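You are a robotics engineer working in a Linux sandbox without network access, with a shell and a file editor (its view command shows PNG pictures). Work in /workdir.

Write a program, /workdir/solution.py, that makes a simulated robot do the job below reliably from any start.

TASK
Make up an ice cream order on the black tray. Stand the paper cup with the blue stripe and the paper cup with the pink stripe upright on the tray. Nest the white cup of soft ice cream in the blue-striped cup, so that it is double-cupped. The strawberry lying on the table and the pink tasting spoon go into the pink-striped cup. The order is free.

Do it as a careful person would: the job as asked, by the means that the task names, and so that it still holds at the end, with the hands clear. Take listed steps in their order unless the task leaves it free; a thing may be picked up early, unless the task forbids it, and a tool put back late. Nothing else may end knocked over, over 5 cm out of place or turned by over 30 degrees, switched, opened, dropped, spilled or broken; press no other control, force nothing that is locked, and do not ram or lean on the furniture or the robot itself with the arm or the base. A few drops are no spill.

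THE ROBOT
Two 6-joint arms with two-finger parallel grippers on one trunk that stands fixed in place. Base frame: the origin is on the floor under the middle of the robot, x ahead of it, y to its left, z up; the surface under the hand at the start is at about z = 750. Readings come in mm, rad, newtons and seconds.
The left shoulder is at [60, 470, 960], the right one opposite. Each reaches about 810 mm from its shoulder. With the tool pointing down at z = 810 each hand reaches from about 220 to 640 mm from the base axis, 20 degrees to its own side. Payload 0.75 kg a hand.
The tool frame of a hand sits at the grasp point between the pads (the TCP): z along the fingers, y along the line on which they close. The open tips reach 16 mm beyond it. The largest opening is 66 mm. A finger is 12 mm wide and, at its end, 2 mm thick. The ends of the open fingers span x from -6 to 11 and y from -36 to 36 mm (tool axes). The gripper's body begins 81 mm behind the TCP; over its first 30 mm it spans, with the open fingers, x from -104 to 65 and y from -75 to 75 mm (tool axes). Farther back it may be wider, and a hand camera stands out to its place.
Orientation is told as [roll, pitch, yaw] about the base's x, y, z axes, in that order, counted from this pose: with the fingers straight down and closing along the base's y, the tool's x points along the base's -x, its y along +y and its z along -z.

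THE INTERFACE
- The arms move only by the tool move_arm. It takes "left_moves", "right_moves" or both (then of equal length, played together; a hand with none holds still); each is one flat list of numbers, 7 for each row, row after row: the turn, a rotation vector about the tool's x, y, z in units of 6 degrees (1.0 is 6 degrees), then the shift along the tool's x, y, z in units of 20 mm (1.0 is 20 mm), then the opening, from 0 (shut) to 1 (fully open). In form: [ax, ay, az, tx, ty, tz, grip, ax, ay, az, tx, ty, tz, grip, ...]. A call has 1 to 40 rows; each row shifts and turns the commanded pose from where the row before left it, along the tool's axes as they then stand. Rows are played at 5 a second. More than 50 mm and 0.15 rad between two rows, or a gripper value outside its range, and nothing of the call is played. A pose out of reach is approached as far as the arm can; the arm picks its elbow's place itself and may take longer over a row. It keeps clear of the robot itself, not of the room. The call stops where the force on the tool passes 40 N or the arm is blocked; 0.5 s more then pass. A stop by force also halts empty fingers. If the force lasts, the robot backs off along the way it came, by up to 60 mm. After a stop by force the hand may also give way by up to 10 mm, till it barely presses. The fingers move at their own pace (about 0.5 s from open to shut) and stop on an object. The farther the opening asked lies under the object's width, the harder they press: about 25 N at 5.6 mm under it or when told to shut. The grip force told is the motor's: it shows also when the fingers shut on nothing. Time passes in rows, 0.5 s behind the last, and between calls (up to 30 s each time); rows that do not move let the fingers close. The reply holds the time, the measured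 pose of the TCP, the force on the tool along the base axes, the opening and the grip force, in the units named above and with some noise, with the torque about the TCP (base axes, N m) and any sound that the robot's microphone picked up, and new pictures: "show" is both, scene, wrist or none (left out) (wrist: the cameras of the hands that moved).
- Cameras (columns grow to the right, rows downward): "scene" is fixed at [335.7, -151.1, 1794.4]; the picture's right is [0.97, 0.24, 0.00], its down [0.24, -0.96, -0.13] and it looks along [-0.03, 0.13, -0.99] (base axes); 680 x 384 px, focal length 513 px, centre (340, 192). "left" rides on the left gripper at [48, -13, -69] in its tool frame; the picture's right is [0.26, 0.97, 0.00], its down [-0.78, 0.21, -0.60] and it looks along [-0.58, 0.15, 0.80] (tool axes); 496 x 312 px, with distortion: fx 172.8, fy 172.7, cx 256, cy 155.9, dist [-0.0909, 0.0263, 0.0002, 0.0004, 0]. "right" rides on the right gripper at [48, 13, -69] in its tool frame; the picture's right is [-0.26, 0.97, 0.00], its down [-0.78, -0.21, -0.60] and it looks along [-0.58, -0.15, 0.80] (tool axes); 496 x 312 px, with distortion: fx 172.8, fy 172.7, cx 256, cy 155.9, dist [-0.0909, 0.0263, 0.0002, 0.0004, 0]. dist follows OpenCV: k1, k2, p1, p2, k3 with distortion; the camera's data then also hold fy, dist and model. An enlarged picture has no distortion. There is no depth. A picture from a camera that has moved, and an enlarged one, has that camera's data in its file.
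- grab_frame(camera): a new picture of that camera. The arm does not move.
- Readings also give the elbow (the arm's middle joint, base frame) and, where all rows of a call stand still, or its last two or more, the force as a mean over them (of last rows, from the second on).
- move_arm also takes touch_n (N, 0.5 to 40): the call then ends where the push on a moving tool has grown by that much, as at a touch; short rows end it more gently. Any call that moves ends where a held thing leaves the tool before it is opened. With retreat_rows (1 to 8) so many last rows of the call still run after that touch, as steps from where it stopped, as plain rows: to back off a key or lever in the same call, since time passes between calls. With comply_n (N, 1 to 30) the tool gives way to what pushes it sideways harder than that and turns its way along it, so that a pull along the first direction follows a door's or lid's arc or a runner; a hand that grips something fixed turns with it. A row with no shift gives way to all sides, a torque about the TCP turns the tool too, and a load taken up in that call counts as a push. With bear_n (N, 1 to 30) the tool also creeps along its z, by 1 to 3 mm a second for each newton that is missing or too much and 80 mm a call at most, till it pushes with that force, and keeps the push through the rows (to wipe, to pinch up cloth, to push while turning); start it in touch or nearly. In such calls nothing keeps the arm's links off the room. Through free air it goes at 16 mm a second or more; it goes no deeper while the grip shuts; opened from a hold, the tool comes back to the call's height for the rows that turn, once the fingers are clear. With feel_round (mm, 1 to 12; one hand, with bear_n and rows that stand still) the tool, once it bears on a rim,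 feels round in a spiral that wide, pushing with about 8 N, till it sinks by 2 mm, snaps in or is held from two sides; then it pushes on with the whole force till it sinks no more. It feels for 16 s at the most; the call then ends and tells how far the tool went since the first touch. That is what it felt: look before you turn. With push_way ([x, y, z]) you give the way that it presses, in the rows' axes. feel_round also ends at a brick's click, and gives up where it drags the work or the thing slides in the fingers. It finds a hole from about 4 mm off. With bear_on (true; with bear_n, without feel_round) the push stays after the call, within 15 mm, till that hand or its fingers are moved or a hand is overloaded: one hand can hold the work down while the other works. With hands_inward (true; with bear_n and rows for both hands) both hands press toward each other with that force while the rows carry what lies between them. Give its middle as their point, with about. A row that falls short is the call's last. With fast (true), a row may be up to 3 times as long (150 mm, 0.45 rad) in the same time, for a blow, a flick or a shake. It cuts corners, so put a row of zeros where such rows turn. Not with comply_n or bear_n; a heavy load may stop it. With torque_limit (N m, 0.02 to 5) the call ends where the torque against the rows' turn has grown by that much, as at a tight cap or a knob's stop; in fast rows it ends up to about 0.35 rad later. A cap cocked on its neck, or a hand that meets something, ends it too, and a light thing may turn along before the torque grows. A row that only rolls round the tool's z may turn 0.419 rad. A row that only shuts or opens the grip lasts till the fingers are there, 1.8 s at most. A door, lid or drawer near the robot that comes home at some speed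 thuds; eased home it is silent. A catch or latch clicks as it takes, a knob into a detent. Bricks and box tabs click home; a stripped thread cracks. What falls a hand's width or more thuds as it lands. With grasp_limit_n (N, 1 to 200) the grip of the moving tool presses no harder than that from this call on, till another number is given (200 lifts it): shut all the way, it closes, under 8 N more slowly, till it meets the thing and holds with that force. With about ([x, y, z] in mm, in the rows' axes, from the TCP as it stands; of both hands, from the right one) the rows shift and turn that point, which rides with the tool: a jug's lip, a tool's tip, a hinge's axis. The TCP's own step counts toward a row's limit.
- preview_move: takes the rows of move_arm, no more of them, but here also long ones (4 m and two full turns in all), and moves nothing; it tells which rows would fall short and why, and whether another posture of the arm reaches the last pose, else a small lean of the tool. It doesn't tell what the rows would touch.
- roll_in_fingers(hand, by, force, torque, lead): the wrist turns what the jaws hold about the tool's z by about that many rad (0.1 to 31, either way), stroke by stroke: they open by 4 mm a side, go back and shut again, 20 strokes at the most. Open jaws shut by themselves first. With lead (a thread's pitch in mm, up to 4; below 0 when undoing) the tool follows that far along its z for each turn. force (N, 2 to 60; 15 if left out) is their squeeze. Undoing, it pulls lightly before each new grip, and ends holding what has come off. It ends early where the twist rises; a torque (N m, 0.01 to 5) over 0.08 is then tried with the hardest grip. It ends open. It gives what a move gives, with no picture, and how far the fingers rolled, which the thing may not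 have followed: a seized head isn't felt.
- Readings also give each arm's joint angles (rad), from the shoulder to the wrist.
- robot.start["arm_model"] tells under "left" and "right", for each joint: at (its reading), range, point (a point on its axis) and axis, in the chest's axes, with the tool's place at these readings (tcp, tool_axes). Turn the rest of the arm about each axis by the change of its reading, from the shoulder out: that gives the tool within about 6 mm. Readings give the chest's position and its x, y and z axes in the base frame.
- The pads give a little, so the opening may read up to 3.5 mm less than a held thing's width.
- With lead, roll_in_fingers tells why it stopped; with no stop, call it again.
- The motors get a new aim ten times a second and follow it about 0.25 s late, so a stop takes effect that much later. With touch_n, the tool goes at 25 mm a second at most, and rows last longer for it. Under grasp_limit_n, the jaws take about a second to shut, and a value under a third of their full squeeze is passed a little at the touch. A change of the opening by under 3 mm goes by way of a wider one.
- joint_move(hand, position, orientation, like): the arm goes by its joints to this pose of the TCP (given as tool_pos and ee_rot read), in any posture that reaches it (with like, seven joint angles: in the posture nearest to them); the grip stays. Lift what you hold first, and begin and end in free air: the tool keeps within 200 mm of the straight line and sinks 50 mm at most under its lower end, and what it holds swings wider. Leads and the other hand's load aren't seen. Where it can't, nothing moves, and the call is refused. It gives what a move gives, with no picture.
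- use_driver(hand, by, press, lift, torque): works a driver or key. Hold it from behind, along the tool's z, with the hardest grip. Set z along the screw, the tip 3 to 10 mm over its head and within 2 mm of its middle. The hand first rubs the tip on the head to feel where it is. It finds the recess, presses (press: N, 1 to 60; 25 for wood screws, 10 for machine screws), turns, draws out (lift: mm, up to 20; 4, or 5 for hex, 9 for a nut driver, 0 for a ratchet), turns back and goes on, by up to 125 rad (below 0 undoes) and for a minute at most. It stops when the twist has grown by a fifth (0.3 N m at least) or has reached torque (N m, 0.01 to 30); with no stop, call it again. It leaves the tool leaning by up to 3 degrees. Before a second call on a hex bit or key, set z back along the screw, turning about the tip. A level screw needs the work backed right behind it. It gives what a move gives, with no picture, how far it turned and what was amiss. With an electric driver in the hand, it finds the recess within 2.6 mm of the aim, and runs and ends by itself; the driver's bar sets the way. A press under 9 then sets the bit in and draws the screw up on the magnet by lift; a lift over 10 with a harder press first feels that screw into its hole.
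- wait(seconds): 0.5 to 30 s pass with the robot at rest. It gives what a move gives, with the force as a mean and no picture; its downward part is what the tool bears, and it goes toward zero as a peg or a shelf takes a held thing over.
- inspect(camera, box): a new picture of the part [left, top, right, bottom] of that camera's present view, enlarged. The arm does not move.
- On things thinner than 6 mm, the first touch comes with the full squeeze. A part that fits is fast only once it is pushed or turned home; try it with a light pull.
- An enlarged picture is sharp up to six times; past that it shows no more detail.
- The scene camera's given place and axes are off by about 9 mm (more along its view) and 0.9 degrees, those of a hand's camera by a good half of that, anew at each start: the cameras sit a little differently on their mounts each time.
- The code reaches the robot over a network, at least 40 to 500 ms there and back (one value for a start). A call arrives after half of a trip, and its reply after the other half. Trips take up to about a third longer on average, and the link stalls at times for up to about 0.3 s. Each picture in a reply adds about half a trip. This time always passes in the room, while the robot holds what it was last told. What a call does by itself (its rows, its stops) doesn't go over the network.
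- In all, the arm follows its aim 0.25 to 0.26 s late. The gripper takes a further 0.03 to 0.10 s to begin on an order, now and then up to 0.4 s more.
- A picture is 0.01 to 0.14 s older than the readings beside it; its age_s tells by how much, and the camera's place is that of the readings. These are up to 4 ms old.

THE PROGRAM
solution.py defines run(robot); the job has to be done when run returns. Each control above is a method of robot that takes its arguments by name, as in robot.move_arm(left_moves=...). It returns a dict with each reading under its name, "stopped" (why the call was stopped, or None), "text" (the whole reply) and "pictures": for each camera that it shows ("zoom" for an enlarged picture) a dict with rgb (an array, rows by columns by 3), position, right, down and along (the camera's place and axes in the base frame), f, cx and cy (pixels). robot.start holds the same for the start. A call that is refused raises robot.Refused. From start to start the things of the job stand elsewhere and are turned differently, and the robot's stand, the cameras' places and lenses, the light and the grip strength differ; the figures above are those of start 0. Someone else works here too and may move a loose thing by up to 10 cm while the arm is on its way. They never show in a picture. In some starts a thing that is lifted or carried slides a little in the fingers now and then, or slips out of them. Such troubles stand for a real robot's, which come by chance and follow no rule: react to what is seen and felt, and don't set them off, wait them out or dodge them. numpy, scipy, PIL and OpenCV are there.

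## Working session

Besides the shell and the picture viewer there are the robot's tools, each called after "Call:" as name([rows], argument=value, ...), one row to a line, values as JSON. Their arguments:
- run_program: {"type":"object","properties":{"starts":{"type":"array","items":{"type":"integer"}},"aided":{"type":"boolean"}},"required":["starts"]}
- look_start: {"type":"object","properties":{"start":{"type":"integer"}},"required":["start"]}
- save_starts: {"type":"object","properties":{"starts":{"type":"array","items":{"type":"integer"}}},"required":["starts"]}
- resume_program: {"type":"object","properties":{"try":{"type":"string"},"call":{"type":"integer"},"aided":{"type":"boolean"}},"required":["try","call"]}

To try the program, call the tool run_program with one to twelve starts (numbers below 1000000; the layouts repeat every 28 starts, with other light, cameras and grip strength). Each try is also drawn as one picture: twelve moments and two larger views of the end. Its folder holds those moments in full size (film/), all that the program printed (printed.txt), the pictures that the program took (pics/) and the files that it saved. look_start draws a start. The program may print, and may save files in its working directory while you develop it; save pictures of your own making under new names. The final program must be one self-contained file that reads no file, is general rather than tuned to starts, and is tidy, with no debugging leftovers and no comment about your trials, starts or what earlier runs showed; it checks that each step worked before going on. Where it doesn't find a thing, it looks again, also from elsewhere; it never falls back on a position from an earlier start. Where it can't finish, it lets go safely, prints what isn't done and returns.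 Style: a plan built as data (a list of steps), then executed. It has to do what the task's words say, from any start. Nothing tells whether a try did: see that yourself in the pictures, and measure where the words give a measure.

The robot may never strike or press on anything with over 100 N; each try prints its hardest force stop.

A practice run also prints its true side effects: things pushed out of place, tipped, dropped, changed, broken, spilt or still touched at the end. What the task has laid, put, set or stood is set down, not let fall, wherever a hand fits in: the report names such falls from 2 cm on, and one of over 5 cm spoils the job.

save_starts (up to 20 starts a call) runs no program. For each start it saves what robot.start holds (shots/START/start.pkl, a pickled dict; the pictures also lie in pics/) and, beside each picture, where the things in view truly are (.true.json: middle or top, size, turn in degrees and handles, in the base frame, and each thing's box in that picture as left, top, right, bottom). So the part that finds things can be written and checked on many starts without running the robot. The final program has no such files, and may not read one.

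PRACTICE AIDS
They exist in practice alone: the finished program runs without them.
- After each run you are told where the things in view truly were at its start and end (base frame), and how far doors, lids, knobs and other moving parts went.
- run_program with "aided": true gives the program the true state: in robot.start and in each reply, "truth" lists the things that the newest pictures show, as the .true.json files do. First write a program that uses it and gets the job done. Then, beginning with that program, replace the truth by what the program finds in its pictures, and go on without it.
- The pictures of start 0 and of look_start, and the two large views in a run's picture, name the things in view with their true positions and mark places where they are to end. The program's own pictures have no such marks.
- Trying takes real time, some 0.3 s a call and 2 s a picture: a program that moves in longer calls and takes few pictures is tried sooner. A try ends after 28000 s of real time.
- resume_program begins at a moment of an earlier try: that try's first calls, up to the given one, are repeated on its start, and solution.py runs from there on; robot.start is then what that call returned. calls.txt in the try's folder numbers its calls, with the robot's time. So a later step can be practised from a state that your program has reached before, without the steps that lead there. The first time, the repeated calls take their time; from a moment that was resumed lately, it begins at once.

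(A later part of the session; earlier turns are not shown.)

```bash
cd /workdir && cat src/g_things*
```

```text
# A way to hold a thing, in the thing's own frame: the tool's axes, its TCP, and the way back out of the grip.
Grip = namedtuple("Grip", "axes tcp back cost")
# A tool pose, with the offsets from it at which the straight ways in and out begin and end.
Pose = namedtuple("Pose", "tcp axes way_in way_out cost")
# An obstacle: a rounded box that stands on the table.
Block = namedtuple("Block", "x y yaw half_x half_y radius top")

HEADINGS = np.radians(np.arange(0, 360, 10))
CLUTTER = TABLE + 12
LIFT, SIDE_GRIP_HEIGHT = 35.0, 49.0


def stacked(items):
    """One tuple of arrays from a list of like tuples."""
    return type(items[0])(*(np.array(column, float) for column in zip(*items)))


def chosen(batch, index):
    return type(batch)(*(column[index] for column in batch))


def grip_at(tips, axes, back, cost):
    return Grip(axes, tips - axes @ TIPS, np.array(back, float), cost)


def tips_of(grip):
    return grip.tcp + grip.axes @ TIPS


def poses_for(grip, places, attitudes, way_in=None, way_out=None, cost=0.0):
    """The tool's poses where a gripped thing has these places and attitudes. A way that isn't given is the
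    grip's own."""
    def turned(vector):
        return (attitudes @ vector[..., None])[..., 0]

    tcp = places + turned(grip.tcp)
    ways = (np.broadcast_to(turned(grip.back) if way is None else way, tcp.shape) for way in (way_in, way_out))
    return Pose(tcp, attitudes @ grip.axes, *ways, np.broadcast_to(cost, len(tcp)))


class Thing:
    """Something on the table. `place` is None while it isn't found; `holder` is the thing that it stands
    in or on; `leeway` is how far it may have been moved since it was seen. `slant` is the range of angles
    from the vertical, in degrees, from which it is seen well."""
    height, slant = 0.0, (0, 55)

    def __init__(self, name, place=None):
        self.name, self.place, self.yaw, self.holder, self.leeway = name, place, 0.0, None, 0.0

    def blocks(self):
        return []

    def marks(self):
        """Points that have to be in a picture for the thing to be seen well."""
        return self.place + self.body @ about_z(self.yaw).T

    def picks(self):
        """Every way to pick the thing up: the number of the grip, and the pose, of each."""
        return np.arange(len(self.grips.cost)), poses_for(self.grips, self.place, about_z(self.yaw), None, LIFT * UP, self.grips.cost)

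    def grasp(self, arm, grip):
        arm.fingers(self.shut_width, 6, grasp_limit_n=self.force)

    def grip_now(self, arm):
        """How the hand holds the thing now; None if it doesn't."""
        return arm.grip if self.held_width[0] < arm.opening < self.held_width[1] and arm.squeeze > 1.5 else None

    def placings(self, grip, target, spot):
        """Every way to set the thing down as it was picked up, at a spot in the target's frame."""
        place = target.place + about_z(target.yaw) @ spot + (self.height + 1.5) * UP
        attitudes = about_z(HEADINGS)
        above = CUP_HEIGHT - NESTING + 12 if isinstance(target, Cup) else LIFT - 4
        return poses_for(grip, place, attitudes, above * UP, attitudes @ grip.back + 6 * UP)

    def width_to_let_go(self, opening, target):
        return self.open_width

    def loosening(self, grip):
        """How the opened fingers have to shift before they can back out."""
        return np.zeros(3)


class Tray(Thing):
    def blocks(self):
        return [Block(*self.place[:2], self.yaw, *TRAY_SIZE, 0, CLUTTER)]

    def carries(self, point):
        return self.place is not None and (np.abs((point - self.place) @ about_z(self.yaw))[:2] < TRAY_SIZE - 10).all()

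    def sight(self, view, world, middle, reach):
        pose, score = fit_tray(view, guess_tray(view))
        if self.place is not None:
            nearby = fit_tray(view, np.append(self.place[:2], self.yaw))
            pose, score = nearby if nearby[1] > score - 0.08 else (pose, score)
        if score >= 0.5:
            self.place = np.append(pose[:2], TRAY_FLOOR)
            self.yaw += (pose[2] - self.yaw + np.pi / 2) % np.pi - np.pi / 2
        return score >= 0.5


def wall_grips():
    """Pinches of a cup's wall, with one finger inside and one outside, upright or leaning along the wall."""
    grips = []
    for degrees, depth, cost in ((0, 20, 0.0), (14, 19, 0.3), (27, 17, 1.2), (39, 14, 3.5)):
        for tilt in sorted({np.radians(degrees), -np.radians(degrees)}):
            height = CUP_HEIGHT - depth
            tips = np.array([0.65 * depth * np.tan(tilt), -FOOT_RADIUS - WALL_SLOPE * height, height])
            grips += [grip_at(tips, turn([WALL_SLOPE, 0, 0]) @ tool_axes(0, tilt, spin), 42 * UP, cost) for spin in (0, np.pi)]
    return stacked(grips)


class Cup(Thing):
    """An empty paper cup; its place is the middle of its foot."""
    slant, kind, least_score = (0, 80), "empty", 0.48
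    open_width, shut_width, held_width, force = 24.0, 0.0, (1.0, 14), 12
    grips = wall_grips()
    body = np.vstack([circle(FOOT_RADIUS, 0.0, AROUND), circle(RIM_RADIUS, CUP_HEIGHT, AROUND)])

    def __init__(self, name, place=None, colour=None):
        super().__init__(name, place)
        self.colour, self.spoon_yaw = colour, None

    def blocks(self):
        x, y, z = self.place
        blocks = [Block(x, y, 0, 0, 0, RIM_RADIUS, z + CUP_HEIGHT)]
        if self.spoon_yaw is not None:
            blocks.append(Block(*(self.place - circle(42, 0, self.spoon_yaw))[:2], 0, 0, 0, 12, z + 104))
        return blocks

    def picks(self):
        """The fingers keep away from a spoon's handle."""
        numbers, headings = (a.ravel() for a in np.meshgrid(np.arange(len(self.grips.cost)), HEADINGS))
        grips = chosen(self.grips, numbers)
        poses = poses_for(grips, self.place, about_z(headings), None, LIFT * UP, grips.cost)
        if self.spoon_yaw is not None:
            fingers = poses.tcp - 15 * poses.axes[..., 2] - self.place
            toward_handle = -np.cos(np.arctan2(fingers[:, 1], fingers[:, 0]) - self.spoon_yaw)
            poses = poses._replace(cost=poses.cost + 20 * np.maximum(toward_handle + 0.2, 0) ** 2)
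        return numbers, poses

    def seen_in(self, arm):
        """How the hand camera shows the cup to sit in the fingers; None if it doesn't show it there."""
        view, (tcp, axes), grip = arm.snapshot(), arm.pose, arm.grip
        attitude = axes @ grip.axes.T
        foot = tcp - attitude @ grip.tcp
        new_foot, new_attitude, score = fit_held_cup(view, foot, attitude, tips_of(grip), self.kind)
        if score < 0.27:
            return None
        shift = (new_foot - foot) @ attitude
        if np.hypot(*shift[:2]) < 5 and abs(shift[2]) < 2.5 and angle_between(attitude, new_attitude) < 0.1:
            return grip
        return grip._replace(axes=new_attitude.T @ axes, tcp=(tcp - new_foot) @ new_attitude)

    def grip_now(self, arm):
        return super().grip_now(arm) and (self.seen_in(arm) or arm.grip)

    def sightings(self, view, middle, reach, z, kind=None):
        return [cup for cup in find_cups(view, middle[:2], reach, z, kind or self.kind) if cup[1] > self.least_score]

    def shows_in_place(self, view):
        foot, score = fit_cup(Edges(view, 0.9, 0.12), self.place, self.kind, 1.2)
        return score > 0.45 and np.linalg.norm(foot - self.place) < 5.5

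    def sight(self, view, world, middle, reach):
        if world["white cup"].holder is self:
            return world["white cup"].sight(view, world, middle, reach)
        others = [cup.place for cup in world.cups() if cup is not self]
        for within in sorted({min(reach, 20), reach}):
            for foot, _ in self.sightings(view, middle, within, world.floor_at(middle)):
                colour = stripe_colour(view, foot) or self.colour
                if all(np.linalg.norm((foot - other)[:2]) > 55 for other in others) and self.colour in (None, colour):
                    self.stand_at(foot, world)
                    self.colour = colour
                    return True
        return False

    def stand_at(self, foot, world):
        self.place, self.holder = np.append(foot[:2], world.floor_at(foot)), world.base_at(foot)


class IceCream(Cup):
    """The white cup of soft ice cream. It is gripped from the side, just high enough for it to be nested."""
    slant, kind, least_score = (32, 80), "full", 0.36
    open_width, shut_width, held_width = FULLY_OPEN, 57.0, (57, 67)
    grips = stacked([grip_at([3, 0, SIDE_GRIP_HEIGHT], tool_axes(0, np.radians(tilt)), [-48, 0, 0], cost)
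                     for tilt, cost in ((35, 3.0), (45, 0.7), (55, 0.0), (63, 0.7))])

    def grip_now(self, arm):
        """The cone may hang in fingers that don't squeeze it."""
        return self.seen_in(arm) or Thing.grip_now(self, arm)

    def placings(self, grip, target, spot):
        """Where it has slid up in the fingers, these stop over the lower cup's rim."""
        too_low = max(SIDE_GRIP_HEIGHT - tips_of(grip)[2], 0) * isinstance(target, Cup)
        return super().placings(grip, target, spot + too_low * UP)

    def loosening(self, grip):
        return min(SIDE_GRIP_HEIGHT - tips_of(grip)[2], 0) * UP

    def blocks(self):
        x, y, z = self.place
        return [Block(x, y, 0, 0, 0, RIM_RADIUS, z + 82), Block(x, y, 0, 0, 0, 22, z + 108)]

    def sight(self, view, world, middle, reach):
        floor = world.floor_at(middle)
        found = [(score, foot, False) for foot, score in self.sightings(view, middle, reach, floor)]
        found += [(score + 0.2, foot, True) for foot, score in self.sightings(view, middle, reach, floor, "double")
                  if stripe_colour(view, foot) == "blue"]
        if found:
            _, foot, nested = max(found, key=lambda cup: cup[0])
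            self.stand_at(foot, world)
            if nested:
                world["blue cup"].stand_at(foot, world)
                self.place, self.holder = self.place + NESTING * UP, world["blue cup"]
        return bool(found)


class Loose(Thing):
    """A thing that lies on the table and is to go into the pink cup."""
    stalk = None

    @property
    def slant(self):
        return (0, 25) if isinstance(self.holder, Cup) else (0, 50)

    def marks(self):
        return self.holder.marks() if isinstance(self.holder, Cup) else super().marks()

    def blocks(self):
        if isinstance(self.holder, Cup):
            return []
        half = np.abs(self.body).max(0)
        return [Block(*self.place[:2], self.yaw, half[0] - half[1], 0, half[1], self.place[2] + half[2])]

    def sight(self, view, world, middle, reach):
        mask = colour_mask(view, self.colour)
        for cup in world.cups():
            mask &= ~view.covered_by(cup.place + cup.body * [1.08, 1.08, 1])
        for place, yaw, misfit in find_shapes(view, mask, self.body, self.height, world.floor_at, self.tolerance, self.stalk):
            if misfit < 1 and (np.abs(place - middle)[:2] < reach).all():
                self.place, self.yaw, self.holder = place, yaw, world.base_at(place)
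                return True
        cup = world["pink cup"]
        if cup.place is not None and area_in_cup(view, cup.place, self.colour) > self.least_area:
            self.place, self.holder = cup.place, cup
            return True
        return False

    def shows_in_place(self, view):
        inner = self.place + 0.7 * (self.marks() - self.place)
        coloured, seen = view.sample(colour_mask(view, self.colour).astype(np.float32), inner[None])
        return seen.mean() > 0.15 and coloured[seen].mean() > 0.55

    def placings(self, grip, target, spot):
        return self.into(grip, target) if isinstance(target, Cup) else super().placings(grip, target, spot)

    def width_to_let_go(self, opening, target):
        return opening + self.slack if isinstance(target, Cup) else self.open_width


class Spoon(Loose):
    """The pink tasting spoon; its x runs toward the bowl."""
    colour, height, tolerance, least_area = "pink", 3.0, 2.5, 70
    open_width, held_width, force, slack = 26.0, (3.5, 13), 15, 13
    body = np.vstack([circle(1, 0, AROUND) * [16.5, 12.5, 0] + [37.5, 0, 1], [[-54, -4.5, 0], [-54, 4.5, 0]],
                      [[x, 0, 0] for x in (-30, -10, 10)]])
    grips = stacked([grip_at([-31, 0, 4.8 * np.sin(lean) - 4.5], axes, -40 * axes[:, 2], cost + 0.1 * spin + 45 * roll ** 2)
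                     for lean, cost in zip(np.radians([0, 12, 25, 35]), (0.8, 0.2, 0.0, 0.6)) for spin in (0, np.pi)
                     for roll in np.radians([0, -10, 10, -18, 18]) for axes in [turn([roll, 0, 0]) @ tool_axes(0, lean, spin)]])

    def picks(self):
        """The fingers stop short of the table, and feel for it as they shut."""
        numbers, poses = super().picks()
        short = 4 + self.open_width / 2 * np.abs(poses.axes[:, 2, 1:2])
        return numbers, poses._replace(tcp=poses.tcp - short * poses.axes[..., 2])

    def grasp(self, arm, grip):
        arm.pinch_up([self.open_width, 14, 0], self.force)

    def sight(self, view, world, middle, reach):
        found, cup = super().sight(view, world, middle, reach), world["pink cup"]
        if found and self.holder is cup:
            yaws = np.radians(np.arange(0, 360, 4))
            handles = cup.place + circle(np.array([-27, -31, -35, -39]), np.array([60, 67, 74, 81]), yaws[:, None])
            pink = cv2.GaussianBlur(colour_mask(view, "pink").astype(np.float32), (0, 0), 1.5)
            cup.spoon_yaw = yaws[share_of(view, pink, handles).argmax()]
        return found

    def into(self, grip, cup):
        """Bowl down, just over the cup's floor, with the handle about to lean on the rim."""
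        headings, leans = (a.ravel() for a in np.meshgrid(HEADINGS, np.radians([23, 32])))
        attitudes = about_z(headings) @ about_y(np.pi / 2 - leans)
        end = cup.place + circle(63 * np.tan(leans) - 27.5, 9.0, headings)
        return poses_for(grip, end - 54 * attitudes[..., 0], attitudes, 78 * UP, cost=3 * (leans - leans.min()))


def berry_grips():
    """Grips about the strawberry's widest part from all sides above it, as long as both tips clear the table."""
    grips = []
    for tilt in np.radians([0, 12, 20, 26, 31, 36, 45, 55]):
        for heading in AROUND if tilt else [0]:
            along = tool_axes(heading, tilt)[:, 2]
            across = np.cross(along, [1, 0, 0]) / np.linalg.norm(along[1:])
            for twist in np.radians([0, 20, -20, 40, -40, 180, 200, 160, 220, 140]):
                axes = np.column_stack([np.cross(across, along), across, along]) @ about_z(twist)
                if abs(axes[2, 1]) < 0.46:
                    cost = 1.2 * tilt ** 2 + 7 * axes[2, 1] ** 2 + 7 * axes[0, 1] ** 2
                    grips.append(grip_at([-1, 0, 0] + 4.5 * along, axes, -45 * along, cost))
    return stacked(grips)


class Strawberry(Loose):
    """Its x runs from its tip to its stalk, and its place is the middle of its widest part."""
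    colour, height, tolerance, least_area = "red", 15.0, 1.8, 90
    open_width, shut_width, held_width, force, slack = 46.0, 0.0, (22, 43), 6, 5
    body = np.vstack([circle(radius, along, AROUND)[:, [2, 0, 1]] * [1, 1, 0.9] for along, radius in (
        (11, 8), (9, 12.5), (5, 16), (0, 17), (-8, 14.5), (-16, 9.5), (-22, 5), (-25, 1))]) @ about_y(-0.3).T
    stalk = circle(4.0, 12.0, AROUND[::3])[:, [2, 0, 1]] @ about_y(-0.3).T
    grips = berry_grips()

    def into(self, grip, cup):
        """As deep as the fingers fit into the cup, with a spoon's handle between them."""
        headings, tilts, spins = (a.ravel() for a in np.meshgrid(HEADINGS, np.radians([0, 12, 22]), [0, np.pi]))
        axes = tool_axes(headings, tilts, spins)
        outline = (self.body - grip.tcp) @ grip.axes - TIPS
        off_middle = np.clip((outline[:, 0].min() + outline[:, 0].max()) / 2, -4, 4)
        depth = 9.5 - 1.1 * max(np.ptp(outline[:, 1]) - 34, 0)
        tcp = cup.place + 71 * UP + axes @ ([-off_middle, 0, depth] - TIPS)
        cost = 8 * tilts ** 2 + (0 if cup.spoon_yaw is None else 5 * np.sin(headings - cup.spoon_yaw) ** 4)
        return Pose(tcp, axes, -50 * axes[..., 2], -50 * axes[..., 2], cost)


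class World(dict):
    """What is known of the things of the job, by name, and of the other cups that stand about."""

    def __init__(self):
        things = [Thing("table", TABLE * UP), Tray("tray"), Cup("pink cup", colour="pink"), Cup("blue cup", colour="blue"),
                  IceCream("white cup"), Spoon("spoon"), Strawberry("strawberry")]
        super().__init__((thing.name, thing) for thing in things)
        self.other_cups = []

    def found(self):
        return [thing for thing in [*self.values(), *self.other_cups] if thing.place is not None]

    def missing(self, kind=Thing):
        return [thing for thing in self.values() if thing.place is None and isinstance(thing, kind)]

    def cups(self):
        return [thing for thing in self.found() if isinstance(thing, Cup)]

    def base_at(self, point):
        return self["tray"] if self["tray"].carries(np.append(point[:2], 0)) else self["table"]

    def floor_at(self, point):
        return self.base_at(point).place[2]

    def blocks(self, but=()):
        """The obstacles, without those things and what is in them."""
        cups = [thing for thing in but if isinstance(thing, Cup)]
        return [block._replace(radius=block.radius + thing.leeway) for thing in self.found()
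                if thing not in but and thing.holder not in cups for block in thing.blocks()]

    def note_move(self, thing, target, grip, pick, placing):
        """Notes where a thing and what is in it are after it was carried from one pose to another."""
        before, after = pick.axes @ grip.axes.T, placing.axes @ grip.axes.T
        place, yaw = placing.tcp - after @ grip.tcp, np.arctan2(after[1, 0], after[0, 0])
        for content in self.found():
            if content.holder is thing:
                content.place = content.place + place - thing.place
        if isinstance(thing, Cup) and thing.spoon_yaw is not None:
            thing.spoon_yaw += yaw - np.arctan2(before[1, 0], before[0, 0])
        if isinstance(thing, Spoon) and isinstance(target, Cup):
            target.spoon_yaw = yaw
        thing.place, thing.yaw, thing.holder = place, yaw, target

    def take_in(self, view):
        """Searches a whole picture for all that isn't found yet."""
        middle, reach = np.array([520.0, 0, TABLE]), 620
        if self["tray"].place is None:
            self["tray"].sight(view, self, middle, reach)
        if self["white cup"].place is None:
            self["white cup"].sight(view, self, middle, reach)
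        for foot, _ in Cup("cup").sightings(view, middle, reach, TABLE):
            if all(np.linalg.norm((foot - cup.place)[:2]) > 55 for cup in self.cups()):
                self.other_cups.append(Cup("cup", colour=stripe_colour(view, foot)))
                self.other_cups[-1].stand_at(foot, self)
        self.name_cups()
        for thing in self.missing(Loose):
            thing.sight(view, self, middle, reach)

    def name_cups(self):
        for cup in [cup for cup in self.other_cups if cup.colour]:
            named = self[cup.colour + " cup"]
            if named.place is None:
                named.stand_at(cup.place, self)
                self.other_cups.remove(cup)
```

```bash
cd /workdir && cat src/h_plan*
```

```text
JOINTS_LOW = np.array([-2.2, -1.7, 0.55, -2.95, 0.2, -2.95])
JOINTS_HIGH = np.array([2.2, 1.17, 2.8, 2.95, 2.1, 2.95])
FLAT_THINGS = Block(0, 0, 0, 2000, 2000, 0, CLUTTER)


def fixtures(arm):
    """The plate that the arms stand on, and their feet."""
    x, y, _ = arm.shift
    return [Block(x - 100, y, 0, 276, 620, 0, 837)] + [Block(*(shoulder[:2] + [x, y]), 0, 0, 0, radius, top)
                                                       for shoulder in SHOULDER.values() for radius, top in ((105, 880), (70, 1040))]


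def clearance(points, blocks):
    """The least distance, up to 60 mm, from each set of points (..., M, 3) to the blocks."""
    least = np.full(points.shape[:-2], 60.0)
    low, high = points.reshape(-1, 3).min(0) - 60, points.reshape(-1, 3).max(0) + 60
    for block in blocks:
        size = np.hypot(block.half_x, block.half_y) + block.radius
        if block.top > low[2] and (block[:2] > low[:2] - size).all() and (block[:2] < high[:2] + size).all():
            flat = np.abs((points[..., :2] - block[:2]) @ about_z(block.yaw)[:2, :2]) - (block.half_x, block.half_y)
            beside = np.hypot(*np.moveaxis(np.maximum(flat, 0), -1, 0)) + np.minimum(flat.max(-1), 0) - block.radius
            above = points[..., 2] - block.top
            distance = np.where(np.minimum(beside, above) > 0, np.hypot(beside, above), np.maximum(beside, above))
            least = np.minimum(least, distance.min(-1))
    return least


def carried(points, tcp, axes):
    """Points of the tool frame at each of the poses."""
    return tcp[..., None, :] + points @ np.swapaxes(axes, -1, -2)


def posture_cost(q):
    """Grows toward the joints' ends and toward full stretch; infinite beyond them."""
    margin = np.minimum(q - JOINTS_LOW, JOINTS_HIGH - q)
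    cost = (np.maximum(1 - margin[..., 3:] / 0.3, 0) ** 2).sum(-1) + (np.maximum(stretch(q) - 515, 0) / 30) ** 2
    return np.where((margin > 0).all(-1) & (stretch(q) < 589), cost + 0.1 * np.abs(q[..., 3]), np.inf)


def pose_costs(world, arm, poses, width, moving=None, near=None, load=np.zeros((0, 3)), slack=0.0):
    """What speaks against each pose and its ways in and out: the posture, and how close the hand comes to
    things. Fingers and load may come close to the things in `near`, and then to the table as well. Poses
    that are worse than the best by more than `slack` may be left infinite."""
    stops = poses.tcp + np.array([0 * poses.tcp, poses.way_in, poses.way_out])
    costs = poses.cost + posture_cost(arm.joints(stops, poses.axes)).max(0)
    fingers = finger_points(width).reshape(-1, 3)
    everything = world.blocks([moving]) + fixtures(arm) + [FLAT_THINGS]
    others = everything if near is None else world.blocks([moving, *near]) + fixtures(arm)
    result = np.full(len(costs), np.inf)
    order = np.argsort(costs)[:np.isfinite(costs).sum()]
    for part in (order[k:k + 16] for k in range(0, len(order), 16)):
        if costs[part[0]] > result.min() + slack:
            break
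        at, axes = stops[:, part], poses.axes[part]
        room = np.minimum(clearance(carried(HAND_BODY, at, axes), everything), clearance(carried(fingers, at, axes), others)).min(0)
        if len(load):
            room = np.minimum(room, clearance(carried(load, at[:2], axes), others).min(0))
        result[part] = np.where(room > 5, costs[part] + (np.maximum(26 - room, 0) / 10) ** 2, np.inf)
    return result


def from_here(arm, poses, weight):
    """The poses, each dearer by how far the joints have to turn to get there."""
    turning = np.abs(arm.joints(poses.tcp, poses.axes) - arm.q).max(-1)
    return poses._replace(cost=poses.cost + weight * np.nan_to_num(turning))


def way_through(arm, corners, goal):
    """Poses along five corners, one a row. The tool turns between the second and the fourth as its joints
    would, except that a cup stays upright, and it is drawn in where the arm would be too stretched."""
    spin = 1.3 * max(angle_between(arm.pose[1], forward(arm.side, goal)[1]), np.abs(goal - arm.q)[3:].max())
    corners = np.column_stack([corners, [0, 0, 0.5, 1, 1]])
    rows = []
    for a, b in zip(corners, corners[1:]):
        count = max(np.linalg.norm(b[:3] - a[:3]) / (15 if arm.held else 24), (b[3] - a[3]) * spin / 0.12)
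        rows += list(np.linspace(a, b, int(count) + 2)[int(a[3] == 0.5 or count < 0.5):])
    tcp, share = np.split(np.array(rows), [3], axis=1)
    axes = forward(arm.side, arm.q + share * (goal - arm.q))[1]
    if isinstance(arm.held, Cup):
        axes = turn(turning_onto(axes @ arm.grip.axes[2], UP)) @ axes
    wrist = tcp - arm.shift - HAND * axes[..., 2] - SHOULDER[arm.side]
    allowed = np.sqrt(np.maximum(max(545, stretch(arm.q), stretch(goal)) ** 2 - wrist[:, 2:] ** 2, 0))
    tcp[:, :2] -= wrist[:, :2] * np.maximum(1 - allowed / np.linalg.norm(wrist[:, :2], axis=1, keepdims=True), 0)
    return tcp, axes


def route(world, arm, tcp, axes):
    """Joint angles, one a row, of a way to a pose that keeps clear of everything: low with something in
    the hand, so that it can't fall far, and over everything with an empty hand. None if there is no way."""
    here, goal = arm.pose[0], arm.joints(tcp, axes)
    points = np.vstack([HAND_BODY, *finger_points(arm.opening), arm.load()])
    blocks = world.blocks([arm.held]) + fixtures(arm) + [FLAT_THINGS]
    distance, (low, high) = np.linalg.norm((tcp - here)[:2]), sorted((here[2], tcp[2]))
    aside = np.cross(UP, tcp - here) / max(distance, 1)
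    liked = low if arm.held else (low + high) / 2 if distance < 130 else max((low + high) / 2, TABLE + 160)
    options = [(height, swerve) for height in {low, liked, *(high + np.array([0, 15, 35, 60, 90, 125, 165]))}
               for swerve in (0, -40, 40, -90, 90, -150, 150)] * bool(np.isfinite(goal).all())
    best = -12, None
    for height, swerve in sorted(options, key=lambda option: abs(option[0] - liked) * (4 if arm.held else 2) + abs(option[1])):
        rise = height if height >= high else low
        corners = [here, [*here[:2], max(here[2], rise)], np.append((here + tcp)[:2] / 2, height) + swerve * aside,
                   [*tcp[:2], max(tcp[2], rise)], tcp]
        if not arm.held and height < high and distance >= 130:
            corners[1][2], corners[3][2] = max(here[2], height), max(tcp[2], height)
        way = way_through(arm, np.array(corners), goal)
        q = arm.joints(*way)
        if (q > JOINTS_LOW - 0.08).all() and (q < JOINTS_HIGH + 0.04).all() and np.abs(np.diff(q, axis=0)).max() < 0.3:
            room = clearance(carried(points, *way), blocks)
            needed = [room[k] - 3 + 0.12 * np.linalg.norm(way[0] - way[0][k], axis=1) for k in (0, -1)]
            spare = (room - np.minimum(np.min(needed, 0), 19)).min()
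            if spare >= 0:
                return q
            best = max(best, (spare, q), key=lambda option: option[0])
    return best[1]


def share_shown(arm, marks, tcp, axes):
    """The share of the marks that the hand camera shows from each pose."""
    local = ((marks - tcp[:, None]) @ axes - arm.mount[0]) @ arm.mount[1]
    free = cv2.erode(arm.open_view(), np.ones((9, 9), np.uint8), borderValue=0)
    shown = cv2.remap(free, arm.camera.pixels_of_local(local).astype(np.float32), None, cv2.INTER_NEAREST)
    return (shown * (local[..., 2] > 0.3 * np.linalg.norm(local, axis=-1))).mean(1)


def vantage(world, arm, thing, tcp, axes, slant, least_distance):
    """A pose near the given one from which the hand camera sees the whole of a thing, or None."""
    marks = thing.marks()[::2]
    slants, azimuths, distances = (a.ravel() for a in np.meshgrid(
        np.radians(np.arange(slant[0], slant[1] + 1, 8)), AROUND, least_distance + np.array([0, 35, 75, 125, 190])))
    cameras = marks.mean(0) + distances[:, None] * circle(np.sin(slants), np.cos(slants), azimuths)
    sight_lines = marks[::3, None] + np.linspace(0.1, 0.8, 8)[:, None] * (cameras[:, None, None] - marks[::3, None])
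    blocks = world.blocks([thing, thing.holder, arm.held, world["tray"]]) + fixtures(arm)
    costs = distances / 150 + (np.maximum(slants - 1, 0) / 0.3) ** 2
    costs += 5 * (clearance(sight_lines, blocks) < 0).mean(1)
    options = []
    for share in [0] if isinstance(arm.held, Cup) else [0, 0.5, 1]:
        for yaw in (0, -0.5, 0.5, -1.2, 1.2):
            there = about_z(yaw) @ turn(share * turning_onto(axes[:, 2], -UP)) @ axes
            places = cameras - there @ arm.mount[0]
            hidden = 1 - share_shown(arm, marks, places, there)
            cost = costs + 15 * hidden + np.linalg.norm(places - tcp, axis=1) / 70 + 1.5 * angle_between(there, axes)
            options += [Pose(places[k], there, np.zeros(3), np.zeros(3), cost[k]) for k in np.nonzero(hidden < 0.25)[0]]
    if options:
        costs = pose_costs(world, arm, from_here(arm, stacked(options), 0.8), arm.opening, arm.held, load=arm.load())
        return options[costs.argmin()] if costs.min() < np.inf else None


# A step of the plan: that arm moves the thing to a spot in the target's frame.
Step = namedtuple("Step", "side thing target spot")
Choice = namedtuple("Choice", "cost pose grip placing", defaults=(None, None, None))


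def best_placing(world, arm, step, grip, weight=0.0):
    thing, target = world[step.thing], world[step.target]
    poses = from_here(arm, thing.placings(grip, target, step.spot), weight)
    load = (thing.body - grip.tcp) @ grip.axes
    costs = pose_costs(world, arm, poses, thing.open_width, thing, [target, target.holder], load)
    return Choice(costs.min(), chosen(poses, costs.argmin()))


def best_pick(world, arm, step, weight=0.0):
    """The cheapest way to pick a thing up from which the step can be finished."""
    thing = world[step.thing]
    numbers, poses = thing.picks()
    costs = pose_costs(world, arm, from_here(arm, poses, weight), thing.open_width, near=[thing, thing.holder], slack=5)
    best, tried = Choice(np.inf), set()
    for k in np.argsort(costs):
        if costs[k] >= best.cost or len(tried) == 20:
            break
        if numbers[k] not in tried:
            tried.add(numbers[k])
            grip = chosen(thing.grips, numbers[k])
            placing = best_placing(world, arm, step, grip)
            if costs[k] + placing.cost < best.cost:
                best = Choice(costs[k] + placing.cost, chosen(poses, k), grip, placing.pose)
    return best


JOBS = {"spoon": "pink cup", "strawberry": "pink cup", "pink cup": "tray", "blue cup": "tray", "white cup": "blue cup"}
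ASIDE = "pink cup aside"
ORDERS = [order for pink in (["spoon", "strawberry", "pink cup"], ["spoon", "pink cup", "strawberry"],
                             ["pink cup", "spoon", "strawberry"], [ASIDE, "spoon", "strawberry", "pink cup"])
          for order in (pink + ["blue cup", "white cup"], ["blue cup", "white cup"] + pink)]
TRAY_SPOTS = [np.array([along, across, 0.0]) for along in (-72, -36, 0, 36, 72) for across in (0, -26, 26)]
UNDONE = 1000.0


def jobs_left(world):
    return [name for name, target in JOBS.items() if world[name].place is None or world[name].holder is not world[target]]


def free_spots(world, thing, middle):
    """Spots on the table with room for a thing, the best first."""
    spots = level_grid((300, -330), (541, 331), 0.0, 30.0).reshape(-1, 3)
    room = clearance(spots[:, None] + TABLE * UP + circle(RIM_RADIUS, 0.0, AROUND), world.blocks([thing]))
    costs = np.linalg.norm(spots[:, :2] - middle[:2], axis=1) - 5 * room
    return [spots[k] for k in np.argsort(costs) if room[k] > 15]


def cheapest(world, arms, steps):
    """The cheapest of some steps: its cost, a list with it, and the world after it."""
    choices = [(best_pick(world, arms[step.side], step), step) for step in steps]
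    choice, step = min(choices, key=lambda pair: pair[0].cost, default=(Choice(np.inf), None))
    if choice.cost == np.inf:
        return UNDONE, [], world
    world = copy.deepcopy(world)
    world.note_move(world[step.thing], world[step.target], choice.grip, choice.pose, choice.placing)
    return choice.cost, [step], world


def plan_job(world, arms, job, spots):
    """Cost, steps and outcome of one job. What no arm can do alone, one puts between the arms for the other."""
    name = "pink cup" if job == ASIDE else job
    if world[name].place is None or world[JOBS[name]].place is None or world["white cup"].holder is world[name]:
        return UNDONE, [], world
    direct = [Step(side, name, JOBS[name], spots.get(name, NESTING * UP)) for side in arms]
    cost, steps, outcome = cheapest(world, arms, direct * (job != ASIDE))
    if steps:
        return cost, steps, outcome
    between = free_spots(world, world[name], np.array([370, 0]))[:1]
    cost, steps, outcome = cheapest(world, arms, [Step(side, name, "table", spot) for spot in between for side in arms])
    more, further, outcome = cheapest(outcome, arms, direct) if steps and job != ASIDE else (0, [], outcome)
    return (cost + more + 5, steps + further, outcome) if cost + more < UNDONE else (UNDONE, [], world)


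def tray_arrangements(world, arms):
    """Pairs of spots on the tray for the two cups, those that are far apart and easy to reach first."""
    tray = world["tray"]

    def reach_cost(thing, spot):
        costs = [UNDONE]
        for grip in (chosen(thing.grips, k) for k in range(len(thing.grips.cost))):
            poses = thing.placings(grip, tray, spot)
            costs += [grip.cost + posture_cost(arm.joints(poses.tcp, poses.axes)).min() + max(SIGN[side] * thing.place[1] / 50, 0)
                      for side, arm in arms.items()]
        return min(costs)

    def options(cup, *contents):
        if tray.place is None or cup.place is None:
            return [(0, TRAY_SPOTS[0])]
        spots = [(cup.place - tray.place) @ about_z(tray.yaw) * [1, 1, 0]] if cup.holder is tray else TRAY_SPOTS
        return [(abs(spot[1]) / 60 + sum(reach_cost(thing, spot) for thing in (cup, *contents) if thing.place is not None), spot)
                for spot in spots]

    blues = options(world["blue cup"], world["white cup"])
    pairs = [(one + other + (max(130 - np.linalg.norm(pink - blue), 0) / 20) ** 2, {"pink cup": pink, "blue cup": blue})
             for one, pink in options(world["pink cup"]) for other, blue in blues]
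    return [spots for _, spots in sorted(pairs, key=lambda pair: pair[0])]


def build_plan(world, arms, jobs):
    """The list of steps that does as many of the jobs as can be done, in the easiest order."""
    plans = []
    for spots in tray_arrangements(world, arms)[:9]:
        known = {(): (0.0, [], world)}
        for rank, order in enumerate(ORDERS):
            order = tuple(job for job in order if job in jobs or job == ASIDE and "pink cup" in jobs)
            for k, job in enumerate(order):
                if order[:k + 1] not in known:
                    cost, steps, state = known[order[:k]]
                    more, further, state = plan_job(state, arms, job, spots)
                    known[order[:k + 1]] = cost + more, steps + further, state
            plans.append((known[order][0] + 0.3 * rank, known[order][1]))
            if plans[-1][0] < 1.5 * len(jobs):
                return plans[-1][1]
        if min(cost for cost, _ in plans) < 4 * len(jobs):
            break
    return min(plans, key=lambda plan: plan[0])[1]
```

```bash
cd /workdir && cat src/i_work*; cat dev.py; cat ed.py; cat sm.sh
```

```text
# Poses for the left hand, mirrored for the right: x, y, z and the heading in which its camera looks.
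PARKED = (300, 500, 1050, -0.3)
OVERLOOKS = [(270, 300, 960, -0.65), (470, 260, 970, -0.5), (300, 130, 970, 0.3), (330, 400, 970, 0.2)]
MOVED, MOVED_AT_MOST = 8.0, 100.0


def mirrored(side, station):
    x, y, z, heading = station
    return np.array([x, -SIGN[side] * y, z]), tool_axes(-SIGN[side] * heading, 0)


class Worker:
    """Looks over the table and carries out steps, one arm at a time, with the other one parked."""

    def __init__(self, robot):
        self.robot, self.world, self.stripe_offset = robot, World(), None
        self.arms = {side: Arm(robot, side) for side in SIGN}
        self.busy = self.way_back = self.overview = None

    def travel(self, arm, tcp, axes):
        path = route(self.world, arm, tcp, axes)
        if path is None:
            raise Trouble(f"the {arm.side} arm finds no free way to {np.round(tcp)}")
        arm.follow(path)

    def take_turn(self, arm):
        """Parks every arm but this one."""
        for other in self.arms.values():
            if other.command is None:
                other.jump(*mirrored(other.side, PARKED))
            elif other is self.busy and other is not arm:
                self.travel(other, *mirrored(other.side, PARKED))
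        self.busy = arm

    def scene(self):
        """A picture from the scene camera, with its true pose and without the parts that an arm hides."""
        self.overview = view = View(self.robot.grab_frame(camera="scene")["pictures"]["scene"])
        for arm in self.arms.values():
            for body in arm.bodies():
                view.usable[view.covered_by(body)] = 0
        offset = level_by_stripes(view, np.array([500.0, 0]), np.array([350, 600]), 0.015, 10)
        if self.stripe_offset is None:
            self.stripe_offset = offset
        elif offset is not None:
            view.place[0] += stripe_slip(self.stripe_offset - offset)
        return view

    def enlarged(self, point):
        """The scene camera's view of a point and its surroundings, five times as large."""
        view = self.overview
        size = np.array(view.rgb.shape[1::-1])
        corner = np.clip(view.pixels(point) - size / 10, 0, size * 0.8)
        zoom = View(self.robot.inspect(camera="scene", box=np.append(corner, corner + size / 5).astype(int).tolist())["pictures"]["zoom"])
        zoom.place, zoom.axes = view.place, view.axes
        return zoom

    def look_at(self, arm, thing, tcp, axes, slant=None):
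        """Finds a thing anew with the hand camera, from near a pose and else from farther off. Till then
        the hand keeps clear of wherever the thing may have been moved to."""
        for distance in (130, 230, 320):
            thing.leeway = MOVED_AT_MOST * (thing.holder is self.world["table"] or not arm.held and isinstance(thing, Cup))
            pose = vantage(self.world, arm, thing, tcp, axes, slant or thing.slant, distance)
            path = pose and route(self.world, arm, pose.tcp, pose.axes)
            thing.leeway = 0.0
            if path is not None:
                arm.follow(path)
                if thing.sight(arm.look(self.stripe_offset), self.world, thing.place, MOVED_AT_MOST + 15):
                    return True
        return False

    def glance(self, but):
        """Notes from the scene camera where the things on the table are now."""
        view, world = self.scene(), self.world
        for thing in world.values():
            if thing.place is not None and thing is not but and thing.holder is world["table"]:
                thing.sight(view, world, thing.place, MOVED_AT_MOST + 15)

    def align(self, arm, view):
        """Brings the arm's y, which the stripes don't tell, into line with that of the cups already found."""
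        for kind in ("empty", "full"):
            misses = [cup.place[1] - foot[1] for cup in self.world.cups() if cup.kind == kind and view.grain(cup.place) < 4.5
                      for foot, _ in cup.sightings(view, cup.place, 22, cup.place[2])[:1] if abs(cup.place[0] - foot[0]) < 8]
            if misses:
                arm.shift[1] += np.median(misses)
                view.place[1] += np.median(misses)
                return

    def survey(self):
        """Finds all things afresh: with the scene camera, then with the hand cameras from more and more places."""
        self.take_turn(None)
        self.world = world = World()
        view = self.scene()
        world.take_in(view)
        berry = world["strawberry"]
        if berry.place is not None and not isinstance(berry.holder, Cup):
            berry.sight(self.enlarged(berry.place), world, berry.place, 30)
        for number, station in enumerate(OVERLOOKS):
            for arm in self.arms.values():
                if world.missing() or not arm.sightings:
                    self.take_turn(arm)
                    self.travel(arm, *mirrored(arm.side, station))
                    view = arm.look(self.stripe_offset)
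                    self.align(arm, view)
                    if number:
                        world.take_in(view)
                    self.look_closer(arm, view, 650 if number else 480)

    def look_closer(self, arm, view, farthest):
        """Tells the cups on this arm's side apart by their stripes, and looks into the pink one."""
        world = self.world
        cups = [cup for cup in [*world.other_cups, world["white cup"]]
                if cup.place is not None and 0 <= -SIGN[arm.side] * cup.place[1] < farthest]
        for cup in sorted(cups, key=lambda cup: (isinstance(cup, IceCream), abs(cup.place[1]))):
            if world["blue cup"].place is None or world["pink cup"].place is None and cup.kind == "empty":
                if not (view.grain(cup.place) < 2.5 and cup.sight(view, world, cup.place, 20) and cup.colour):
                    self.look_at(arm, cup, *arm.pose, slant=(40, 56))
                world.name_cups()
        pink = world["pink cup"]
        if pink.place is not None and world.missing(Loose):
            view = self.enlarged(pink.place + 50 * UP)
            for thing in world.missing(Loose):
                thing.sight(view, world, pink.place, 300)
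        if pink.place is not None and world.missing(Loose) and SIGN[arm.side] * pink.place[1] < 60:
            if self.look_at(arm, pink, *arm.pose, slant=(0, 24)):
                view = arm.look(self.stripe_offset)
                for thing in world.missing(Loose):
                    thing.sight(view, world, pink.place, 300)

    def in_place(self, arm, thing):
        """Takes a last look at a thing, from where the hand is about to go in."""
        if isinstance(thing, Tray):
            place = thing.place
            seen = thing.sight(self.scene(), self.world, place, 0)
            if np.linalg.norm(thing.place - place) > 3 * MOVED:
                raise Trouble("the tray is no longer where it was")
            return seen and np.linalg.norm(thing.place - place) < MOVED
        return thing is self.world["table"] or thing.shows_in_place(arm.look(self.stripe_offset))

    def close_in(self, arm, thing, choose):
        """Goes in to the pose at a thing that `choose` finds best. It looks on the way, chooses anew if its load
        has slid, and goes back to look again if the last look doesn't show the thing in its place."""
        def choice():
            result = choose()
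            if result.cost == np.inf:
                raise Trouble(f"the {arm.side} hand can't get at the {thing.name}")
            return result, result.pose

        for attempt in range(4):
            before, holder, unmoved = thing.place, thing.holder, False
            if isinstance(thing, (Cup, Loose)):
                _, pose = choice()
                if not (self.look_at(arm, thing, pose.tcp + pose.way_in, pose.axes) and thing.holder is holder):
                    raise Trouble(f"the {thing.name} is no longer where it was")
                unmoved = attempt and np.linalg.norm(thing.place - before) < MOVED
            for _ in range(3):
                (best, pose), grip = choice(), arm.grip
                self.travel(arm, pose.tcp + pose.way_in, pose.axes)
                arm.settle(pose.tcp + pose.way_in, pose.axes, 3, 2)
                self.check_hold(arm)
                if arm.grip is grip:
                    break
            if self.in_place(arm, thing) or unmoved:
                self.way_back = pose.tcp + pose.way_in, pose.axes
                arm.line(pose.tcp, pose.axes, 9)
                arm.settle(pose.tcp, pose.axes, 1.5, 3)
                return best
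        raise Trouble(f"the {thing.name} can't be seen in its place")

    def go_out(self, arm, pose):
        self.way_back = pose.tcp + pose.way_out, pose.axes
        arm.line(*self.way_back, 10)
        arm.settle(*self.way_back, 6, 2)
        self.way_back = None

    def carry_out(self, step):
        world, arm = self.world, self.arms[step.side]
        thing, target = world[step.thing], world[step.target]
        self.take_turn(arm)
        arm.free_width = thing.open_width
        arm.open_to(thing.open_width)
        pick = self.close_in(arm, thing, lambda: best_pick(world, arm, step, 0.7))
        thing.grasp(arm, pick.grip)
        arm.held, arm.grip = thing, pick.grip
        self.go_out(arm, pick.pose)
        self.check_hold(arm)
        self.glance(but=thing)
        placing = self.put_down(arm, step)
        world.note_move(thing, target, arm.grip, pick.pose, placing)
        if not (self.look_at(arm, thing, *arm.pose) and thing.holder is target):
            raise Trouble(f"the {thing.name} didn't end up where it should")

    def check_hold(self, arm):
        if arm.held and not arm.holds():
            raise Trouble(f"the {arm.held.name} isn't in the {arm.side} hand")

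    def put_down(self, arm, step):
        thing, target = arm.held, self.world[step.target]
        arm.free_width = thing.width_to_let_go(arm.opening, target)
        pose = self.close_in(arm, target, lambda: best_placing(self.world, arm, step, arm.grip, 0.7)).pose
        arm.held = None
        arm.open_to(arm.free_width)
        loose = pose._replace(tcp=pose.tcp + thing.loosening(arm.grip))
        arm.settle(loose.tcp, loose.axes, 3, 3)
        self.go_out(arm, loose)
        return pose

    def set_aside(self, arm):
        """Backs out, and sets down on the table what the hand still holds."""
        if arm.held and not arm.holds():
            arm.held = None
        if not arm.held:
            arm.open_to(arm.free_width)
        if self.way_back:
            way_back, self.way_back = self.way_back, None
            arm.line(*way_back, 10)
        if arm.held:
            for spot in free_spots(self.world, arm.held, arm.pose[0]):
                step = Step(arm.side, arm.held.name, "table", spot)
                if best_placing(self.world, arm, step, arm.grip).cost < 8:
                    self.put_down(arm, step)
                    break

    def let_go(self):
        """After trouble: frees the hand and raises it clear."""
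        arm = self.busy
        for _ in range(3 if arm else 0):
            try:
                self.set_aside(arm)
                tcp, axes = arm.pose
                return arm.line(np.append(tcp[:2], max(tcp[2], TABLE + 150)), axes, 15)
            except Trouble as trouble:
                print(f"While letting go: {trouble}.")


def run(robot):
    worker, failures = Worker(robot), Counter()
    for _ in range(12):
        step = None
        try:
            worker.survey()
            plan = build_plan(worker.world, worker.arms, [job for job in jobs_left(worker.world) if failures[job] < 4])
            if not plan:
                break
            for step in plan:
                worker.carry_out(step)
        except Trouble as trouble:
            print(f"Trying again: {trouble}.")
            failures[step and step.thing] += 1
            worker.let_go()
    worker.take_turn(None)
    for job in jobs_left(worker.world):
        print(f"Not done: the {job} is not in its place ({JOBS[job]}).")


# ---- development logging ----
import pickle, time, traceback
np.set_printoptions(precision=1, suppress=True, linewidth=220)
import builtins
LOGFILE = open("log.txt", "w")
def print(*a, **k):
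    builtins.print(*a, file=LOGFILE, flush=True)
    if a and str(a[0]).startswith(("Trying", "Not done", "While", "wall")): builtins.print(*a)
D = dict(views=[], last=None, n=0, truth=[], log=[])
NAMES = {'blue cup': 'blue striped paper cup', 'pink cup': 'pink striped paper cup', 'white cup': 'small white ice cream cup', 'strawberry': 'strawberry', 'tray': 'serving tray', 'spoon': 'tasting spoon'}
def truth_of(name, near=None):
    c = [t for t in D['truth'] if t['name'] == NAMES.get(name) or name == 'cup' and 'cup' in t['name']]
    if name == 'spoon' and near is None: near = np.array([300, 0, 750])
    if near is not None: c.sort(key=lambda t: np.linalg.norm(np.array(t['centre'][:2]) - near[:2]))
    return c[0] if c else None
class Logged:
    def __init__(s, r): s._r = r; s.start = r.start; s.Refused = r.Refused
    def __getattr__(s, n):
        f = getattr(s._r, n)
        def g(**k):
            rep = f(**k); D['n'] += 1; D['last'] = rep
            if rep.get('pictures'): D['truth'] = rep.get('truth', [])
            if rep.get('stopped'): print('   !! call', D['n'], n, rep['stopped'][:200])
            for line in rep['text'].split('\n'):
                if 'sound' in line or 'heard' in line or 'thud' in line: print('   !! call', D['n'], line[:200])
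            D['log'].append((n, k, {a: b for a, b in rep.items() if a not in ('pictures', 'arm_model')}))
            return rep
        return g
def keep(v, name, **k):
    v.number = len(D['views']); D['views'].append(dict(view={a: b for a, b in v.__dict__.items() if a != 'tints'}, truth=D['truth'], name=f"{len(D['views'])} c{D['n']} {name}", **k))
def patch(cls, name):
    old = getattr(cls, name)
    def deco(f):
        setattr(cls, name, lambda *a, **k: f(old, *a, **k))
    return deco
@patch(Arm, 'look')
def _(old, arm, off):
    n = len(arm.sightings); before = arm.pose[0]; v = old(arm, off)
    keep(v, arm.side, pose=arm.pose, opening=arm.opening, mount=arm.mount, held=arm.held and arm.held.name, grip=arm.held and tuple(arm.grip))
    msg = f"  [{v.number} c{D['n']}] {arm.side} look at tcp {arm.pose[0]} " + (f"corr {arm.pose[0]-before}" if len(arm.sightings) > n else 'NOT LEVELLED')
    if arm.held:
        t = truth_of(arm.held.name, arm.pose[0]); att = arm.pose[1] @ arm.grip.axes.T
        mid = arm.pose[0] - att @ arm.grip.tcp + att[:, 2] * {'white cup': 54, 'spoon': 0, 'strawberry': 0}.get(arm.held.name, 35.5)
        if t: msg += f" | held {arm.held.name} model-true {mid - t['centre']} tilt {t['tilt']} op {arm.opening} sq {arm.squeeze}"
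    print(msg); return v
@patch(Arm, 'holds')
def _(old, arm):
    before = arm.grip; D['snap'] = D['held'] = None; r = old(arm)
    if D['snap'] is None and arm.held.name != 'x': arm.snapshot()
    t = truth_of(arm.held.name, arm.pose[0]); att = arm.pose[1] @ arm.grip.axes.T
    mid = arm.pose[0] - att @ arm.grip.tcp + att[:, 2] * {'white cup': 54, 'spoon': 0, 'strawberry': 0}.get(arm.held.name, 35.5)
    print(f"  [{D['snap'].number} c{D['n']}] holds {arm.held.name}: {r} {D['held']} refit {arm.grip.tcp - before.tcp} turn {np.degrees(angle_between(arm.grip.axes, before.axes)):.0f} op {arm.opening} sq {arm.squeeze} tcp {arm.pose[0]}" + (f" model-true {mid - t['centre']} tilt {t['tilt']} vs {np.degrees(np.arccos(att[2, 2])):.0f}" if t else ''))
    return r
@patch(Arm, 'snapshot')
def _(old, arm):
    v = D['snap'] = old(arm); keep(v, arm.side + ' snap', pose=arm.pose, opening=arm.opening, mount=arm.mount, held=arm.held and arm.held.name, grip=arm.held and tuple(arm.grip)); return v
@patch(Arm, 'pinch_up')
def _(old, arm, *a):
    n = len(D['log']); p = arm.pose[0] - arm.read_pose[0]; print('    pinch from', arm.pose[0]); old(arm, *a)
    for _, k, r in D['log'][n:]: print('       ', r[arm.side + '_tool_pos'] + p, 'F', r[arm.side + '_contact_force'], 'op', r[arm.side + '_opening'], r[arm.side + '_gripper_force'], 't', r['clock'])
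@patch(Worker, 'scene')
def _(old, w):
    v = old(w); keep(v, 'scene'); print(f"  [{v.number} c{D['n']}] scene, offset", w.stripe_offset); return v
@patch(Worker, 'enlarged')
def _(old, w, point):
    v = old(w, point); keep(v, 'zoom'); return v
def logged_sight(old, thing, view, world, middle, reach):
    D['score'] = None; before = thing.place; ok = old(thing, view, world, middle, reach)
    t = truth_of(thing.name, thing.place); msg = f"      {thing.name}: " + ('found' if ok else 'NOT FOUND') + f" {D['score']}"
    if ok: msg += f" {thing.place} in {thing.holder and thing.holder.name} {getattr(thing, 'colour', '') if thing.name == 'cup' else ''}" + ('' if before is None else f" moved {np.linalg.norm(thing.place - before):.1f}")
    if ok and t and not isinstance(thing.holder, Cup) or ok and t and isinstance(thing, Cup):
        msg += f" err {(thing.place - t['centre'])[:2]}"
        if not isinstance(thing, Cup): msg += f" yaw err {(np.degrees(thing.yaw) - t['yaw'] + 90 * isinstance(thing, Tray) + 180) % 360 - 180:.0f}"
    if t and (not ok or t['tilt'] > 3 or isinstance(thing.holder, Cup)): msg += f" true {t['centre']} tilt {t['tilt']} z {t['foot_top_z']}"
    print(msg); return ok
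for c in (Tray, Cup, IceCream, Loose): patch(c, 'sight')(logged_sight)
_find_cups, _find_shapes, _fit_tray, _area = find_cups, find_shapes, fit_tray, area_in_cup
def find_cups(*a):
    r = _find_cups(*a); D['score'] = [round(float(c[1]), 2) for c in r[:3]]; return r
def find_shapes(*a):
    r = _find_shapes(*a); D['score'] = [round(float(c[2]), 2) for c in r[:3]]; return r
def fit_tray(*a):
    r = _fit_tray(*a); D['score'] = round(float(r[1]), 2); return r
def area_in_cup(*a):
    r = _area(*a); D['score'] = (D['score'], int(r)); return r
@patch(Worker, 'carry_out')
def _(old, w, step):
    print(f"STEP {step.side} {step.thing} -> {step.target} {step.spot} (call {D['n']}, t {D['last'].get('clock')})"); return old(w, step)
@patch(Worker, 'survey')
def _(old, w):
    print(f"SURVEY (call {D['n']})"); old(w); print('   missing', [t.name for t in w.world.missing()], 'left', jobs_left(w.world), 'others', [c.place[:2] for c in w.world.other_cups], 'shift', [a.shift for a in w.arms.values()])
@patch(Arm, 'fingers')
def _(old, arm, width, rows=3, **k):
    r = old(arm, width, rows, **k); tilt = np.degrees(np.arccos(-arm.pose[1][2, 2]))
    print(f"    c{D['n']} fingers {width:.0f}: opening {arm.opening} squeeze {arm.squeeze} tcp {arm.pose[0]} tilt {tilt:.0f} stretch {stretch(arm.q):.0f}"); return r
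@patch(Arm, 'settle')
def _(old, arm, tcp, axes, tol, tries):
    e = arm.pose[0] - tcp; old(arm, tcp, axes, tol, tries)
    if np.linalg.norm(arm.pose[0] - tcp) > 1.5 * tol or np.linalg.norm(e) > 7: print(f"    c{D['n']} settle({tol}) {e} -> {arm.pose[0] - tcp}")
_fhc = fit_held_cup
def fit_held_cup(view, foot, att, *a):
    f, at, s = r = _fhc(view, foot, att, *a); D['held'] = f"s{s:.2f} d{(f - foot) @ att} r{np.degrees(Rotation.from_matrix(att.T @ at).as_rotvec()[:2]).round()}"; return r
_fit_cup = fit_cup
def fit_cup(*a):
    r = _fit_cup(*a); D['fit'] = (r[0] - a[1], round(float(r[1]), 2)); return r
@patch(Worker, 'in_place')
def _(old, w, arm, thing):
    D['fit'] = None; r = old(w, arm, thing); t = truth_of(thing.name, thing.place)
    print(f"      in place {thing.name}: {r} {D['fit']}", t and (thing.place - t['centre'])[:2]); return r
_run = run
def run(robot):
    t = time.time()
    for side in SIGN:
        if side not in robot.start.setdefault('pictures', {}): robot.start['pictures'].update(robot.grab_frame(camera=side)['pictures'])
    try: _run(Logged(robot))
    finally:
        pickle.dump(D['views'], open('views.pkl', 'wb')); pickle.dump(D['log'], open('log.pkl', 'wb')); print('wall', round(time.time() - t), 'calls', D['n'])
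def sub(p, a, b, new):
    s=open(p).read(); i=s.index(a); j=s.index(b,i) if b else len(s); open(p,'w').write(s[:i]+new+s[j:])
def rep(p, old, new):
    s=open(p).read(); assert s.count(old)==1,(p,old,s.count(old)); open(p,'w').write(s.replace(old,new))
a,b,c,d,e,f,g,h,w=['/workdir/src/'+n+'.py' for n in 'a_cam b_level c_mount d_kin e_arm f_see g_things h_plan i_work'.split()]
#!/bin/bash
# short digest of a run's log
for r in "$@"; do echo "=== $r"; grep -v "look at tcp.*corr [^|]*$\|scene, offset\|tray: found\|in place .*True\|cup: found\|spoon: found\|strawberry: found" $(ls runs/$r*/log.txt 2>/dev/null || ls runs/$r*/printed.txt) | cut -c1-${W:-175} | sed 's/; the commanded pose is now.*//; s/move_arm stopped in //'; done
```

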